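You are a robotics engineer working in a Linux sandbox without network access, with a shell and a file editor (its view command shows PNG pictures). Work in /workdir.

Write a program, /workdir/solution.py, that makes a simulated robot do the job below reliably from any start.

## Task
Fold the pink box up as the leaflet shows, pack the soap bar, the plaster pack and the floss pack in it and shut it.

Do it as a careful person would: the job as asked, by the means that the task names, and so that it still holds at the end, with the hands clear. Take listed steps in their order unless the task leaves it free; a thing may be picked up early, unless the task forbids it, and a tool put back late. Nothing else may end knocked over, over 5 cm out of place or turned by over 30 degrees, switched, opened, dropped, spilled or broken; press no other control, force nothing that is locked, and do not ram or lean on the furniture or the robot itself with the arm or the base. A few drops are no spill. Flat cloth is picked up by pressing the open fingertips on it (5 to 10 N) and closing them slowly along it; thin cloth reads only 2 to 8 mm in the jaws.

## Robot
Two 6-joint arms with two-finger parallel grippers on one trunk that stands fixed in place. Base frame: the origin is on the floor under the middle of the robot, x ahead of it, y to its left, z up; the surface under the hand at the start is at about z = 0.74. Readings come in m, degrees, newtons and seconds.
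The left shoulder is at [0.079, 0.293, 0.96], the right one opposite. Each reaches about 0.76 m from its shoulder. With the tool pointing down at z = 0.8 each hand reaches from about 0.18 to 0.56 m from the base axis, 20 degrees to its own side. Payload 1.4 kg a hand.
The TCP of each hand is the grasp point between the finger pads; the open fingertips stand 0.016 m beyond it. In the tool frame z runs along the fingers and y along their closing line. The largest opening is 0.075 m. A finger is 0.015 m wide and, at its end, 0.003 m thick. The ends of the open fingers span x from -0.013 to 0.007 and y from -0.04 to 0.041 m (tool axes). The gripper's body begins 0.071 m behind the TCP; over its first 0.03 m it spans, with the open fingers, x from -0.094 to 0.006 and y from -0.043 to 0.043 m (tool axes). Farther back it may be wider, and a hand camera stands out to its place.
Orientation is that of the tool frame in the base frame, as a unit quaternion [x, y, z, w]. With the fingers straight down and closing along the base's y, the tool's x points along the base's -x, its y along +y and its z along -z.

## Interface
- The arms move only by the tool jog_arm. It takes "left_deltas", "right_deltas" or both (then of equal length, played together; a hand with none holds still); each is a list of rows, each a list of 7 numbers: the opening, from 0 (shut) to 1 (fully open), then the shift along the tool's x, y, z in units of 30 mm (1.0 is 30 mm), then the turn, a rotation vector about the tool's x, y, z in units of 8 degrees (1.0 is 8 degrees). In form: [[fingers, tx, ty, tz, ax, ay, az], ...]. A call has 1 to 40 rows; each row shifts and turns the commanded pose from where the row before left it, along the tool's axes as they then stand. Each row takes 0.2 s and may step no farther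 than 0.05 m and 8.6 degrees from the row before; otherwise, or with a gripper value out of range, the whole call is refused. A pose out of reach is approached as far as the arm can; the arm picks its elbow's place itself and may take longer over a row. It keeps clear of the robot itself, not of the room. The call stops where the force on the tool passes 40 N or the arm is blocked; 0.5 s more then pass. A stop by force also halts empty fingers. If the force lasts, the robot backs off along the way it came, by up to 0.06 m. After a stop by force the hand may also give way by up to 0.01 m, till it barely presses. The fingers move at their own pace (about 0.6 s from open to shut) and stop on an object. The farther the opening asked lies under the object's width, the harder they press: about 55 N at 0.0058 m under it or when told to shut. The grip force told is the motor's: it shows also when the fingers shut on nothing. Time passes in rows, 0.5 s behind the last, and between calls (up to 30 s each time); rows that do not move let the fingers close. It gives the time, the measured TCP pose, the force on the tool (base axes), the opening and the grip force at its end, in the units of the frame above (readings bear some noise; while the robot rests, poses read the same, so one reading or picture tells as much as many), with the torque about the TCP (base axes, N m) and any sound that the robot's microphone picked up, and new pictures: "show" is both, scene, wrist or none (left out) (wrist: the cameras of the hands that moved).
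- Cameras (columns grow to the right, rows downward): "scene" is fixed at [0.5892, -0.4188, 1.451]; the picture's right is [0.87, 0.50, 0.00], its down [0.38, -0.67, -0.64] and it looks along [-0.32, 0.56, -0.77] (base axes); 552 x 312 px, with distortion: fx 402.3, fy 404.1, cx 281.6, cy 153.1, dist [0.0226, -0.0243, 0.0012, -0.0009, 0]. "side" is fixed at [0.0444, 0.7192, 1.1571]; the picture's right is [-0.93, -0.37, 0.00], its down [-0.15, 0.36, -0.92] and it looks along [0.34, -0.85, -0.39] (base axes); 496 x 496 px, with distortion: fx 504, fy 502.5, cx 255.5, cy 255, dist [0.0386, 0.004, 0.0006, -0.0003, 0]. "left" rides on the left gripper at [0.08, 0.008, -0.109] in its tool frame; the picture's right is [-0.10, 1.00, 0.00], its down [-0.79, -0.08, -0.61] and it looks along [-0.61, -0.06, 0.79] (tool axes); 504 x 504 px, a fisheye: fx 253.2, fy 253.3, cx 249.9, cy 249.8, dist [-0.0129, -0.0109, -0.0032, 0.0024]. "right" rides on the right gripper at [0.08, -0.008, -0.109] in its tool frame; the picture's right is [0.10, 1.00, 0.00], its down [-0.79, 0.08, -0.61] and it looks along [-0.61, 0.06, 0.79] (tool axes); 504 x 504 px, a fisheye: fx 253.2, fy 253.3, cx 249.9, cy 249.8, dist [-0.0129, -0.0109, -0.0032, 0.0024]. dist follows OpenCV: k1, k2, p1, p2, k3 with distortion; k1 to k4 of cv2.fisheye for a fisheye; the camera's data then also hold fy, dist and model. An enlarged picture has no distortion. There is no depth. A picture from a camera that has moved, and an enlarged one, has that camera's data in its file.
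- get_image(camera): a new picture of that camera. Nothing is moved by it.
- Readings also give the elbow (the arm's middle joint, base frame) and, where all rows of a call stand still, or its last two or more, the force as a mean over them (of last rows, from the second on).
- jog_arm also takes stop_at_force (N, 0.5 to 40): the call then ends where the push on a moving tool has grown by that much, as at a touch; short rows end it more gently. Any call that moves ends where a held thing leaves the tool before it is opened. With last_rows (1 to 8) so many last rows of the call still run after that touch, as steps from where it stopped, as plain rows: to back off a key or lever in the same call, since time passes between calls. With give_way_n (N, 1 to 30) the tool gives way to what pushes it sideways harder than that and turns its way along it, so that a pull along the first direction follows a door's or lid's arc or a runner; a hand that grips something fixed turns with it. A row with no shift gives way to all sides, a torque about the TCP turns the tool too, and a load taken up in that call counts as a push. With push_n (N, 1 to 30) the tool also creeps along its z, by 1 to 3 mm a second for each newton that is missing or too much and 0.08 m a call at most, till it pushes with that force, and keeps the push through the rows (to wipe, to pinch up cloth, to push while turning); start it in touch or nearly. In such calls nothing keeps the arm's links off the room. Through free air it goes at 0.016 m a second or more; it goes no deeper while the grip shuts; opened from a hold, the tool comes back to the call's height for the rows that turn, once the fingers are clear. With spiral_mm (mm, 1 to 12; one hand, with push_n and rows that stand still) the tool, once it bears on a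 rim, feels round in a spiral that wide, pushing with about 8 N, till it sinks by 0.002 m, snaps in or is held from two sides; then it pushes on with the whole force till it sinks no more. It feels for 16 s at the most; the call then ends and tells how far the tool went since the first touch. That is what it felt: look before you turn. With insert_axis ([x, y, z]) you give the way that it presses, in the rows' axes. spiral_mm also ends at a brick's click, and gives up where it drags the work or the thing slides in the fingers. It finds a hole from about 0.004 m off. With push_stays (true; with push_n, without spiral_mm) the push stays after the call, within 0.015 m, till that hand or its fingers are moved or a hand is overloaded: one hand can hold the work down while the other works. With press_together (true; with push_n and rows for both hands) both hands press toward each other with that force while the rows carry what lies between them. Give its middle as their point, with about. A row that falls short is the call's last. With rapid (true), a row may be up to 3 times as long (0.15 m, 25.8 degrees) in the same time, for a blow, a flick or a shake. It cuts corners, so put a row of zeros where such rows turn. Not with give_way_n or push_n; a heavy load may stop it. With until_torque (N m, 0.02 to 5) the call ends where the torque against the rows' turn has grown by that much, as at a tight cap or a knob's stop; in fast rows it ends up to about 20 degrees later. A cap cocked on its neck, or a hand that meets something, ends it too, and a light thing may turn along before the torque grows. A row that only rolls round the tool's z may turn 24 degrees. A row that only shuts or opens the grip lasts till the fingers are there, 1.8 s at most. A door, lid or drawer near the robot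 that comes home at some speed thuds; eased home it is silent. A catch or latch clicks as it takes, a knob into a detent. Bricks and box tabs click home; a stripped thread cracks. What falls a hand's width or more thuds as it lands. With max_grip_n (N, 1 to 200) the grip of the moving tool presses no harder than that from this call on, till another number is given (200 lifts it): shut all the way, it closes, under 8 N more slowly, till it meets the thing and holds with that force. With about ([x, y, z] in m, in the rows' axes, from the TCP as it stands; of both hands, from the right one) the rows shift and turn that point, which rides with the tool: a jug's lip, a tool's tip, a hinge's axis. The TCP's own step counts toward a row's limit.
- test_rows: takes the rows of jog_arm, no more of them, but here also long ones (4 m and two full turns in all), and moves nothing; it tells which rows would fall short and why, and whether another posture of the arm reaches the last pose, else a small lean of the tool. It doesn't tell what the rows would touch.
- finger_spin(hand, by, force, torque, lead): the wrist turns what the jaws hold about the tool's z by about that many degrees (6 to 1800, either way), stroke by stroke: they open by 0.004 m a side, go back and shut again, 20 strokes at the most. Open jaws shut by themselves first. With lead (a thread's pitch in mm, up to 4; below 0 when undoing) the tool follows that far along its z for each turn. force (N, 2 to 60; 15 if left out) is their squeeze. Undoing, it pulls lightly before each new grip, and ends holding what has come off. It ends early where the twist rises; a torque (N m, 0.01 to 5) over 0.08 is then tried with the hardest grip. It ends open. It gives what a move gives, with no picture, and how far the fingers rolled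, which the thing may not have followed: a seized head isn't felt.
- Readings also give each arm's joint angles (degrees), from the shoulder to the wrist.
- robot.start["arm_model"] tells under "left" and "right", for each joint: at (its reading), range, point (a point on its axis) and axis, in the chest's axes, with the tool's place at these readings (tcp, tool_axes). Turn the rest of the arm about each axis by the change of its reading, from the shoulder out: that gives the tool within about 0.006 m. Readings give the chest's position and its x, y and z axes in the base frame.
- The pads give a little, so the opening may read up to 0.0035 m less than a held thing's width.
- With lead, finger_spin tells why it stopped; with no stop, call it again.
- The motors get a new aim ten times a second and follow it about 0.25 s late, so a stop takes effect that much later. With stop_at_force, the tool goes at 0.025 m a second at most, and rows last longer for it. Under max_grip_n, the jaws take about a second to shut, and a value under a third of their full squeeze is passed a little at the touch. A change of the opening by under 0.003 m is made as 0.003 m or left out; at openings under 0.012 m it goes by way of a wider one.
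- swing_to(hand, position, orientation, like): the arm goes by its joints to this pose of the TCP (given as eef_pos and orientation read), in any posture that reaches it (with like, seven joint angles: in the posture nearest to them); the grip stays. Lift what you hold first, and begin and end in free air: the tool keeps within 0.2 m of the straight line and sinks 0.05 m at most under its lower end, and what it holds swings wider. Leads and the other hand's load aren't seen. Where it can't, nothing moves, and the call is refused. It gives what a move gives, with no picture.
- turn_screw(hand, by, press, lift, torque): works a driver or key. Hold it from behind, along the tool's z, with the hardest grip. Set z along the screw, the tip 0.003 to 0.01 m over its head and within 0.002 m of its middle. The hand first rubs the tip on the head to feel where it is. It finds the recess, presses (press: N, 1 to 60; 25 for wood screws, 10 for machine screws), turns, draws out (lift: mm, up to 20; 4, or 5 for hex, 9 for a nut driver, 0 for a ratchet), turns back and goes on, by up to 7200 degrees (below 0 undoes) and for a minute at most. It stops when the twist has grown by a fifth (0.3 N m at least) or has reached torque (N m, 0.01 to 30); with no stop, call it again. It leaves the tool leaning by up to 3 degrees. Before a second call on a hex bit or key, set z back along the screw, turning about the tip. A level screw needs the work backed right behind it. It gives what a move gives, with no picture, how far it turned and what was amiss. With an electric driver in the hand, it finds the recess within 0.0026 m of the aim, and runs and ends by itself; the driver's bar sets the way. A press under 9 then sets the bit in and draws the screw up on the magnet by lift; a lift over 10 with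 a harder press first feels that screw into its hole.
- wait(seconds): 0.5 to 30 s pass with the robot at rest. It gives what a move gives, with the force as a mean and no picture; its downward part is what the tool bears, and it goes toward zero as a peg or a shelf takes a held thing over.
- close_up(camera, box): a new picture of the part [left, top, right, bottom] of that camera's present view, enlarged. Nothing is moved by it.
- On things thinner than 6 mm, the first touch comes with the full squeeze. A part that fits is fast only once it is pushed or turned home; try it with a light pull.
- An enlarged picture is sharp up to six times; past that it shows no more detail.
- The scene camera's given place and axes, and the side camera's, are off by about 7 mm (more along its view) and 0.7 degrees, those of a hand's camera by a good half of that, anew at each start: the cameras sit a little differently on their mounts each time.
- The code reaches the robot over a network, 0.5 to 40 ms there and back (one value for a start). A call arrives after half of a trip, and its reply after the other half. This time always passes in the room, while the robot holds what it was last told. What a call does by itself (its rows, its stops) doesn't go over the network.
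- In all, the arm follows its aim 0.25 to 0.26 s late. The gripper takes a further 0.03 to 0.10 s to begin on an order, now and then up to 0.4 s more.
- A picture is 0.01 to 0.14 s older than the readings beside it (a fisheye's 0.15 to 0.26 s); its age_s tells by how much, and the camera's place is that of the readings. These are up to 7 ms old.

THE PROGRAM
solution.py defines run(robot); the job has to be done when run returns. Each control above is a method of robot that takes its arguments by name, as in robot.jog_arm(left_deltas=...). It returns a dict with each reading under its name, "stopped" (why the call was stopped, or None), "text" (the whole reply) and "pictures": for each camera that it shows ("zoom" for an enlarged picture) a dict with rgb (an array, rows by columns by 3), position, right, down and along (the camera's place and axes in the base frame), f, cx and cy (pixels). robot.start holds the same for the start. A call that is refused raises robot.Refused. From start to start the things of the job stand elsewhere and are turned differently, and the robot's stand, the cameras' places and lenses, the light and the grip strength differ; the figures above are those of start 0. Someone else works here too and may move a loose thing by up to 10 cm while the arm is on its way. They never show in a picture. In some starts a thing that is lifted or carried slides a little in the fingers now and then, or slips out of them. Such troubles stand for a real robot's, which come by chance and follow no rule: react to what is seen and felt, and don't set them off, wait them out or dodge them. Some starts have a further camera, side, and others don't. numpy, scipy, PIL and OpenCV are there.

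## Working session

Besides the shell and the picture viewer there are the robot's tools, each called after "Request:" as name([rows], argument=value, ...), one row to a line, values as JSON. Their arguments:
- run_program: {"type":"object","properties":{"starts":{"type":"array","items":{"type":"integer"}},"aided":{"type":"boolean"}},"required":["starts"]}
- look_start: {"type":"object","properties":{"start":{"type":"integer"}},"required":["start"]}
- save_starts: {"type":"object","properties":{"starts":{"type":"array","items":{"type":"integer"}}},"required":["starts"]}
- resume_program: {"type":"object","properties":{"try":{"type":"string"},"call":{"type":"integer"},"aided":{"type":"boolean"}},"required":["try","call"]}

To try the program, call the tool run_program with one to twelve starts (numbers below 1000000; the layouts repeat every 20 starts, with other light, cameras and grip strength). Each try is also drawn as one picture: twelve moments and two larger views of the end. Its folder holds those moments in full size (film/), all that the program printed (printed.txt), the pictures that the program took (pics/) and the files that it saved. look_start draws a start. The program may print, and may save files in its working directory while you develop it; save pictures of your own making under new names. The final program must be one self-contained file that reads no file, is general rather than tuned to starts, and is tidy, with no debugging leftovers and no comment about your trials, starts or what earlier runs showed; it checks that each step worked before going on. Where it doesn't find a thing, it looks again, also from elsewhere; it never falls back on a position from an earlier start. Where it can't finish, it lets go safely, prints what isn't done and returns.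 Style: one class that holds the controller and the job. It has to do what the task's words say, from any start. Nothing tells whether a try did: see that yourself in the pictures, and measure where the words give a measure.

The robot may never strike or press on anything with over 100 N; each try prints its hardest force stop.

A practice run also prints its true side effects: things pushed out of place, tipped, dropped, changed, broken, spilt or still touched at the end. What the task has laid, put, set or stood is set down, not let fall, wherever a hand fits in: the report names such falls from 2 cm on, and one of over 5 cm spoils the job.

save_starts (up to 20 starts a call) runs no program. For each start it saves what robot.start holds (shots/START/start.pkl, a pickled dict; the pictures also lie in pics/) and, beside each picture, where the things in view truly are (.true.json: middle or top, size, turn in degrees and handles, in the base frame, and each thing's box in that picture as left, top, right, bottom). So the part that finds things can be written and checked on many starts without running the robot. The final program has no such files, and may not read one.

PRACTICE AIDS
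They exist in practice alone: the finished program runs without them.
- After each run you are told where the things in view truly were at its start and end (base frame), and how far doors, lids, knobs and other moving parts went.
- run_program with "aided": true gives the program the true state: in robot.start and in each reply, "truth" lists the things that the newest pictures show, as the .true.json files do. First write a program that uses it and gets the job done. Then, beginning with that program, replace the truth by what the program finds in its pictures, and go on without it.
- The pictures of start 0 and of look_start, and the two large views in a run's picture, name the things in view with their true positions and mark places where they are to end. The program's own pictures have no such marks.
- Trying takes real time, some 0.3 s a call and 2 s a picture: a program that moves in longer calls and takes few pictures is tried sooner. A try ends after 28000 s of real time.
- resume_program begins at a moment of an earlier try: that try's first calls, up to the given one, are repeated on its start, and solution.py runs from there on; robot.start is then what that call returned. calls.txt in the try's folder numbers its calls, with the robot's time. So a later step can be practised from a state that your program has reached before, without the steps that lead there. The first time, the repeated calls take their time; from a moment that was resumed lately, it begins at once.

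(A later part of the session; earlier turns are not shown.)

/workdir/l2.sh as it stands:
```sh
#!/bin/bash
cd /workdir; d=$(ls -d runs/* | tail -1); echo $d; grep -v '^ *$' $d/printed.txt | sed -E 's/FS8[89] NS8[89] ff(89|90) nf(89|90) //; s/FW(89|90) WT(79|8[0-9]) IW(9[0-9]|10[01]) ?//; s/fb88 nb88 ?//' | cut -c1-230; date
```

```bash
cd /workdir && ./l2.sh
```

```text
runs/045_start9
   look #239 right shift_box: err[1.6 2.4 0. ] 0.7 nb-7 hand[-0.8 -0.8 -0.6]
   look #242 left pinch_lift: err[1.3 4.6 0. ] 0.7 hand[ 1.1 -2.8  3.2]
   look #255 left start_fold: err[-0.3  7.8  0. ] 0.7 FL+2 hand[-0.7  0.3 -0.6]
   look #259 left overfold: err[-0.2  7.5  0. ] 0.6 hand[ 1.1 -0.1  1.8]
   look #269 left crease_on_lid: err[-1.1  7.5  0. ] 0.6 hand[-0.7  0.3 -1. ]
   look #272 left pinch_lift: err[-0.4  7.7  0. ] 0.6 hand[-0.6  0.4  1.5]
   look #283 left start_fold: err[0.7 6.3 0. ] 0.4 hand[ 0.5 -0.4  0.6]
   look #287 left overfold: err[0.5 6.1 0. ] 0.5 hand[-0.3 -0.6  1. ]
   look #301 left crease_on_lid: err[-2.7  6.2  0. ] -0.0 hand[-0.6 -0.9 -0.1]
   look #312 right shift_box: err[-0.8  4.2  0. ] 1.1 nb-1 hand[-1.  -0.9 -0.5]
   look #315 left pinch_lift: err[0.2 5.8 0. ] 1.0 hand[ 0.8 -1.2  0.3]
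   look #328 left start_fold: err[0.3 7.3 0. ] 1.4 hand[-0.4  0.2 -0.1]
   look #332 left overfold: err[0.3 7.  0. ] 1.4 hand[-0.9  0.8 -0.5]
   look #346 left crease_on_lid: err[1.4 5.6 0. ] 0.9 hand[ 0.2  0.  -0. ]
   look #356 right shift_box: err[0.4 4.8 0. ] 1.0 hand[-0.6 -0.8 -0.6]
624.4 #356 CKPT lid: box(365 -49 -1.0 t0) FS92 NS89 ff90 nf90 fw64 nw82 FL58
626.5 #357 press_on: R[ 0.5 -2.6 21.2] w0.0 g38 F[0 0 0] box(365 -49 -1.0 t0) FS92 NS89 ff90 nf90 fw64 nw82 FL58
629.0 #358 press_on: R[-0.2 -4.4  4.7] w0.0 g37 F[-2 -1 21] box(365 -49 -1.0 t0) FS92 NS89 ff90 nf90 fw64 nw82 FL58
631.8 #359 grip_wall: L[-11.9 325.8  42.1] w29.7 g0 F[0 0 1] box(365 -49 -1.0 t0) FS92 NS89 ff90 nf90 fw64 nw82 FL58
632.9 #360 grip_wall: L[ -0.7 305.6   9.6] w29.7 g0 F[-1  0  1] box(365 -49 -1.0 t0) FS92 NS89 ff90 nf90 fw64 nw82 FL58
633.7 #361 grip_wall: L[ -0.1 304.5   7.4] w29.7 g0 F[ 0 -1  0] box(365 -49 -1.0 t0) FS92 NS89 ff90 nf90 fw64 nw82 FL58
635.4 #362 jaws: L[ -0.  293.   14.5] w2.1 g54 F[-1  1  0] box(365 -49 -1.0 t0) FS92 NS89 ff90 nf90 fw64 nw82 FL58
640.8 #363 lift_lid: L[  1.2 174.  193.4] w2.3 g29 F[ 0  1 -2] box(365 -48 -1.0 t0) FS92 NS89 ff90 nf90 BW53 LID12 fw64 nw82 FL52
647.8 #365 lift_lid: L[  1.2 252.4 128.8] w2.3 g28 F[ 0 -1  2] box(365 -48 -1.0 t0) FS92 NS89 ff90 nf90 BW32 LID3 fw64 nw82 FL56
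648.7 #366 jaws: L[  0.2 266.9 128. ] w30.4 g0 F[ 0 -2 -1] box(365 -48 -1.0 t0) FS92 NS89 ff90 nf90 BW28 LID1 fw64 nw82 FL56
649.6 #367 let_go: L[-12.6 266.7 159.7] w30.4 g0 F[ 0 -1 -1] box(365 -48 -1.0 t0) FS92 NS89 ff90 nf90 BW20 fw64 nw82 FL56
653.0 #368 raise_back: L[  0.5 345.5  47.3] w0.0 g37 F[0 0 1] box(365 -48 -1.0 t0) FS92 NS89 ff90 nf90 BW20 fw64 nw82 FL56
657.6 #369 raise_back: L[ 18.1 149.9  53.3] w0.0 g38 F[-2 19 17] box(369 -77 -3.0 t0) FS92 NS89 ff90 nf90 BW20 LID49 fw64 nw82 FL70
659.5 #370 raise_back: L[ -1.6 104.6  39.2] w0.0 g38 F[ 1  2 -1] box(369 -77 -3.0 t0) FS92 NS89 ff90 nf90 BW32 LID27 fw64 nw82 FL70
660.2 #371 raise_back: L[ -1.3 102.5  37.8] w0.0 g38 F[-2  1  0] box(369 -77 -3.0 t0) FS92 NS89 ff90 nf90 BW33 LID26 fw64 nw82 FL70
661.2 #372 raise_back: L[-1.  97.8 37.6] w0.0 g38 F[-1  3 -1] box(369 -77 -3.0 t0) FS92 NS89 ff90 nf90 BW37 LID25 fw64 nw82 FL70
662.1 #373 raise_back: L[-0.8 89.7 37.8] w0.0 g38 F[-2  4  0] box(369 -77 -3.0 t0) FS92 NS89 ff90 nf90 BW45 LID21 fw64 nw82 FL70
663.0 #374 raise_back: L[-1.1 82.4 43.7] w0.0 g38 F[1 6 1] box(370 -77 -3.0 t0) FS92 NS89 ff90 nf90 BW56 LID21 fw64 nw82 FL70
663.8 #375 raise_back: L[-1.2 80.2 44.8] w0.0 g37 F[0 6 4] box(370 -77 -3.0 t0) FS92 NS89 ff90 nf90 fb89 nb88 BW59 LID21 fw64 nw82 FL70
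673.8 #377 raise_back: L[ -0.2 318.5  62.2] w0.0 g38 F[ 0 -2  0] box(370 -77 -3.0 t0) FS92 NS89 ff90 nf90 fb89 nb88 BW27 LID20 fw64 nw82 FL58
676.0 #378 raise_back: R[  2.9 -26.   71.7] w0.0 g38 F[1 0 0] box(370 -77 -3.0 t0) FS92 NS89 ff90 nf90 fb89 nb88 BW27 LID20 fw64 nw82 FL58
   look #379 right raise_back: err[-2.2 31.9  0. ] 1.4 BW+22 LID-19 hand[-2.  -0.4 -1.3]
676.0 #379 CKPT back: box(370 -77 -3.0 t0) FS92 NS89 ff90 nf90 fb89 nb88 BW27 LID20 fw64 nw82 FL58
679.6 #380 shut: R[  1.2 -80.8  66.8] w9.9 g0 F[0 0 1] box(370 -77 -3.0 t0) FS92 NS89 ff90 nf90 fb89 nb88 BW27 LID20 fw64 nw82 FL58
680.4 #381 shut: R[  0.3 -79.9  61.1] w9.9 g0 F[0 1 0] box(370 -77 -3.0 t0) FS92 NS89 ff90 nf90 fb89 nb88 BW27 LID20 fw64 nw82 FL58
681.1 #382 shut: R[  0.6 -78.8  58.3] w9.9 g0 F[0 0 0] box(370 -77 -3.0 t0) FS92 NS89 ff90 nf90 fb89 nb88 BW27 LID20 fw64 nw82 FL58
681.8 #383 shut: R[  0.6 -78.9  58.3] w9.9 g0 F[ 1 -2  0] box(370 -77 -3.0 t0) FS92 NS89 ff90 nf90 fb89 nb88 BW27 LID20 fw64 nw82 FL58
684.0 #384 shut: R[ -0.2 -80.9  51. ] w9.0 g0 F[ 0  0 16] box(370 -77 -3.0 t0) FS92 NS89 ff90 nf90 fb89 nb88 BW27 LID20 fw64 nw82 FL58
685.9 #385 shut: L[  0.  322.8  62.3] w60.0 g0 F[-1  0  0] box(370 -77 -3.0 t0) FS92 NS89 ff90 nf90 fb89 nb88 BW27 LID20 fw64 nw82 FL58
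689.9 #386 shut: L[  0.8 126.7  35.6] w60.0 g0 F[-1  1  0] box(370 -77 -3.0 t0) FS92 NS89 ff90 nf90 fb89 nb88 BW47 LID29 fw64 nw82 FL58
691.6 #387 shut: L[-4.3 98.  41.7] w60.0 g0 F[0 2 0] box(370 -77 -3.0 t0) FS92 NS89 ff90 nf90 fb89 nb88 BW60 LID36 fw64 nw82 FL58
692.5 #388 shut: L[-0.2 89.5 45.6] w60.0 g0 F[-1  1  1] box(370 -77 -3.0 t0) FS92 NS89 ff90 nf90 fb89 nb88 BW64 LID36 fw64 nw82 FL58
693.5 #389 shut: L[-3.4 80.6 40.5] w60.0 g0 F[0 1 1] box(370 -77 -3.0 t0) FS92 NS89 ff90 nf90 fb89 nb88 BW71 LID36 fw64 nw82 FL58
694.2 #390 shut: L[-1.5 81.5 40.8] w60.0 g0 F[0 1 0] box(370 -77 -3.0 t0) FS92 NS89 ff90 nf90 fb89 nb88 BW71 LID36 fw64 nw82 FL58
695.1 #391 shut: L[-0.2 83.4 42.6] w60.0 g0 F[ 0  2 -1] box(370 -77 -3.0 t0) FS92 NS89 ff90 nf90 fb89 nb88 BW74 LID36 fw64 nw82 FL58
696.0 #392 shut: L[ 0.8 81.2 42.8] w60.0 g0 F[-2  1  0] box(370 -77 -3.0 t0) FS92 NS89 ff90 nf90 fb89 nb89 BW80 LID36 fw64 nw82 FL58
697.0 #393 shut: L[ 1.1 78.  45.2] w60.0 g0 F[-2  0  1] box(370 -77 -3.0 t0) FS92 NS89 ff90 nf90 fb89 nb89 BW86 LID38 fw64 nw82 FL58
697.7 #394 shut: L[ 2.4 77.4 46. ] w60.0 g0 F[-1  0  1] box(370 -77 -3.0 t0) FS92 NS89 ff90 nf90 fb90 nb90 BW88 LID40 fw64 nw82 FL58
698.7 #395 shut: L[ 0.2 79.7 43.5] w60.3 g1 F[2 0 3] box(370 -77 -3.0 t0) FS92 NS89 ff90 nf90 fb90 nb90 BW90 LID40 fw64 nw82 FL58
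700.0 #396 shut: R[ -2.3 -79.9  56.1] w9.9 g0 F[ 0 -1  1] box(370 -77 -3.0 t0) FS92 NS89 ff90 nf90 fb90 nb90 BW90 LID40 fw64 nw82 FL58
701.2 #397 shut: R[   0.3 -119.3   97.9] w0.0 g42 F[-1  1  0] box(369 -81 -3.0 t0) FS92 NS89 ff90 nf90 fb90 nb90 BW89 LID38 fw64 nw82 FL58
702.1 #398 shut: L[-0.5 80.1 45.1] w60.0 g0 F[-1  1  3] box(369 -84 -3.0 t0) FS92 NS89 ff90 nf90 fb90 nb90 BW90 LID43 fw64 nw84 FL58
702.1 #398 pre: L[-0.5 80.1 45.1] w60.0 g0 F[-1  1  3] box(369 -84 -3.0 t0) FS92 NS89 ff90 nf90 fb90 nb90 BW90 LID43 fw64 nw84 FL58
702.1 #398 CKPT preflap: box(369 -84 -3.0 t0) FS92 NS89 ff90 nf90 fb90 nb90 BW90 LID43 fw64 nw84 FL58
703.0 #399 shut: R[  0.4 -86.4 100.5] w0.0 g42 F[ 1 -1  0] box(369 -84 -3.0 t0) FS92 NS89 ff90 nf90 fb90 nb90 BW90 LID43 fw64 nw84 FL58
703.8 #400 shut: R[  0.7 -86.5 100.8] w0.0 g42 F[1 0 1] box(369 -84 -3.0 t0) FS92 NS89 ff90 nf90 fb90 nb90 BW90 LID43 fw64 nw84 FL58
704.5 #401 shut: R[ -0.2 -86.5 101.6] w0.0 g42 F[1 0 0] box(369 -84 -3.0 t0) FS92 NS89 ff90 nf90 fb90 nb90 BW90 LID43 fw64 nw84 FL58
705.8 #402 shut: R[ -1.1 -78.6  90.4] w0.0 g42 F[0 0 0] L[-0.7 79.6 45.3] w60.0 g0 F[-1  1  3] box(369 -84 -3.0 t0) FS92 NS89 ff90 nf90 fb90 nb90 BW90 LID43 fw64 nw84 FL58
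707.0 #403 shut: R[ -3.2 -72.7  83.4] w0.0 g42 F[-1  0  0] L[-2.1 70.3 47.5] w60.0 g0 F[-2  2  1] box(367 -110 -2.0 t0) FS92 NS89 ff90 nf90 fb90 nb90 BW83 LID33 fw64 nw82 FL58
707.9 #404 shut: R[ -4.6 -63.8  81.8] w0.0 g42 F[0 0 0] L[-2.6 64.4 47.8] w60.0 g0 F[-1  0  0] box(365 -165 -2.0 t0) FS92 NS89 ff90 nf90 fb90 nb90 BW53 LID22 fw64 nw82 FL58
708.8 #405 shut: R[ -5.5 -56.5  82.7] w0.0 g42 F[-1  1  0] L[-1.9 58.3 50. ] w60.0 g0 F[0 1 0] box(365 -169 -2.0 t0) FS92 NS89 ff90 nf90 fb90 nb90 BW53 LID22 fw64 nw82 FL58
709.8 #406 shut: R[ -5.1 -57.   74.8] w0.0 g42 F[0 1 1] L[ 0.1 55.9 50.7] w60.0 g0 F[-1  1 -1] box(364 -176 -3.0 t0) FS92 NS89 ff90 nf90 fb90 nb90 BW54 LID22 fw64 nw82 FL58
710.9 #407 shut: R[ -5.9 -59.3  63.5] w0.0 g41 F[0 0 0] L[-0.2 58.  48. ] w60.0 g0 F[0 0 0] box(364 -180 -3.0 t0) FS92 NS89 ff90 nf90 fb90 nb90 BW54 LID23 fw64 nw82 FL58
712.8 #408 shut: R[ -2.3 -79.2  57.2] w0.0 g42 F[-1  0 -1] L[-6.2 87.1 37. ] w60.0 g0 F[0 1 0] box(364 -180 -3.0 t0) FS92 NS89 ff90 nf90 fb90 nb90 BW48 LID22 fw64 nw82 FL58
713.8 #409 shut: L[-5.6 89.6 36.6] w60.0 g0 F[0 1 0] box(362 -184 -4.0 t0) FS92 NS89 ff90 nf90 fb90 nb90 BW49 LID22 fw64 nw82 FL58
715.1 #410 shut: L[-9.  91.5 93.1] w60.0 g0 F[ 1 -1 -1] box(363 -187 -5.0 t0) FS92 NS89 ff90 nf90 fb90 nb90 BW53 LID22 fw64 nw82 FL58
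720.6 #411 end: box(363 -187 -5.0 t0) FS92 NS89 ff90 nf90 fb90 nb90 BW53 LID22 fw64 nw82 FL58
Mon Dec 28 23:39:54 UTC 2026
```

```bash
cd /workdir && ls && wc -l src/*.py && ls runs | tail -8
```

```text
cal1.pkl
cal1.py
cal2.py
dev
geo0.py
handfit.py
l2.sh
last.sh
mk.sh
mock.py
mont.py
pics
rect.py
runs
shots
showtrue.py
solution.py
src
src_old
start0
tips.py
tips2.py
tri.py
  237 src/00_head.py
  276 src/10_arm.py
  163 src/20_see.py
  264 src/30_fold.py
  108 src/40_lid.py
 1048 total
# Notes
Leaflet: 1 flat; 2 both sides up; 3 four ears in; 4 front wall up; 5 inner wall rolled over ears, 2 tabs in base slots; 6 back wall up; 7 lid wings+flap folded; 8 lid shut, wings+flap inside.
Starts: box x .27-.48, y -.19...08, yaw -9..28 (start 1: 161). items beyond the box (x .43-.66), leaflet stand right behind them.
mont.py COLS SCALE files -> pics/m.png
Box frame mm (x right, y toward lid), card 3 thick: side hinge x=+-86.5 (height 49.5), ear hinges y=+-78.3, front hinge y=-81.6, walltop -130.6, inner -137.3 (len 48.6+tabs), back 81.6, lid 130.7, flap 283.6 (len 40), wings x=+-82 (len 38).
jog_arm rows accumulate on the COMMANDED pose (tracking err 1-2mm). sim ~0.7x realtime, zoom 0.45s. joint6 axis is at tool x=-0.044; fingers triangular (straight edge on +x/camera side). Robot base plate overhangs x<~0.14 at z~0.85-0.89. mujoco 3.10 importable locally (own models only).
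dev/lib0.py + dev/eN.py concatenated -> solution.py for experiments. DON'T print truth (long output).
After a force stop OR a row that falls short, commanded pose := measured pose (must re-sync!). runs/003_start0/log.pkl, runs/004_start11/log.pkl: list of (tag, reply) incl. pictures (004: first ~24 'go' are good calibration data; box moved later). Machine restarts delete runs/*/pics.
038_start9
039_start9
040_start9
041_start9
042_start9
043_start9
044_start9
045_start9
```

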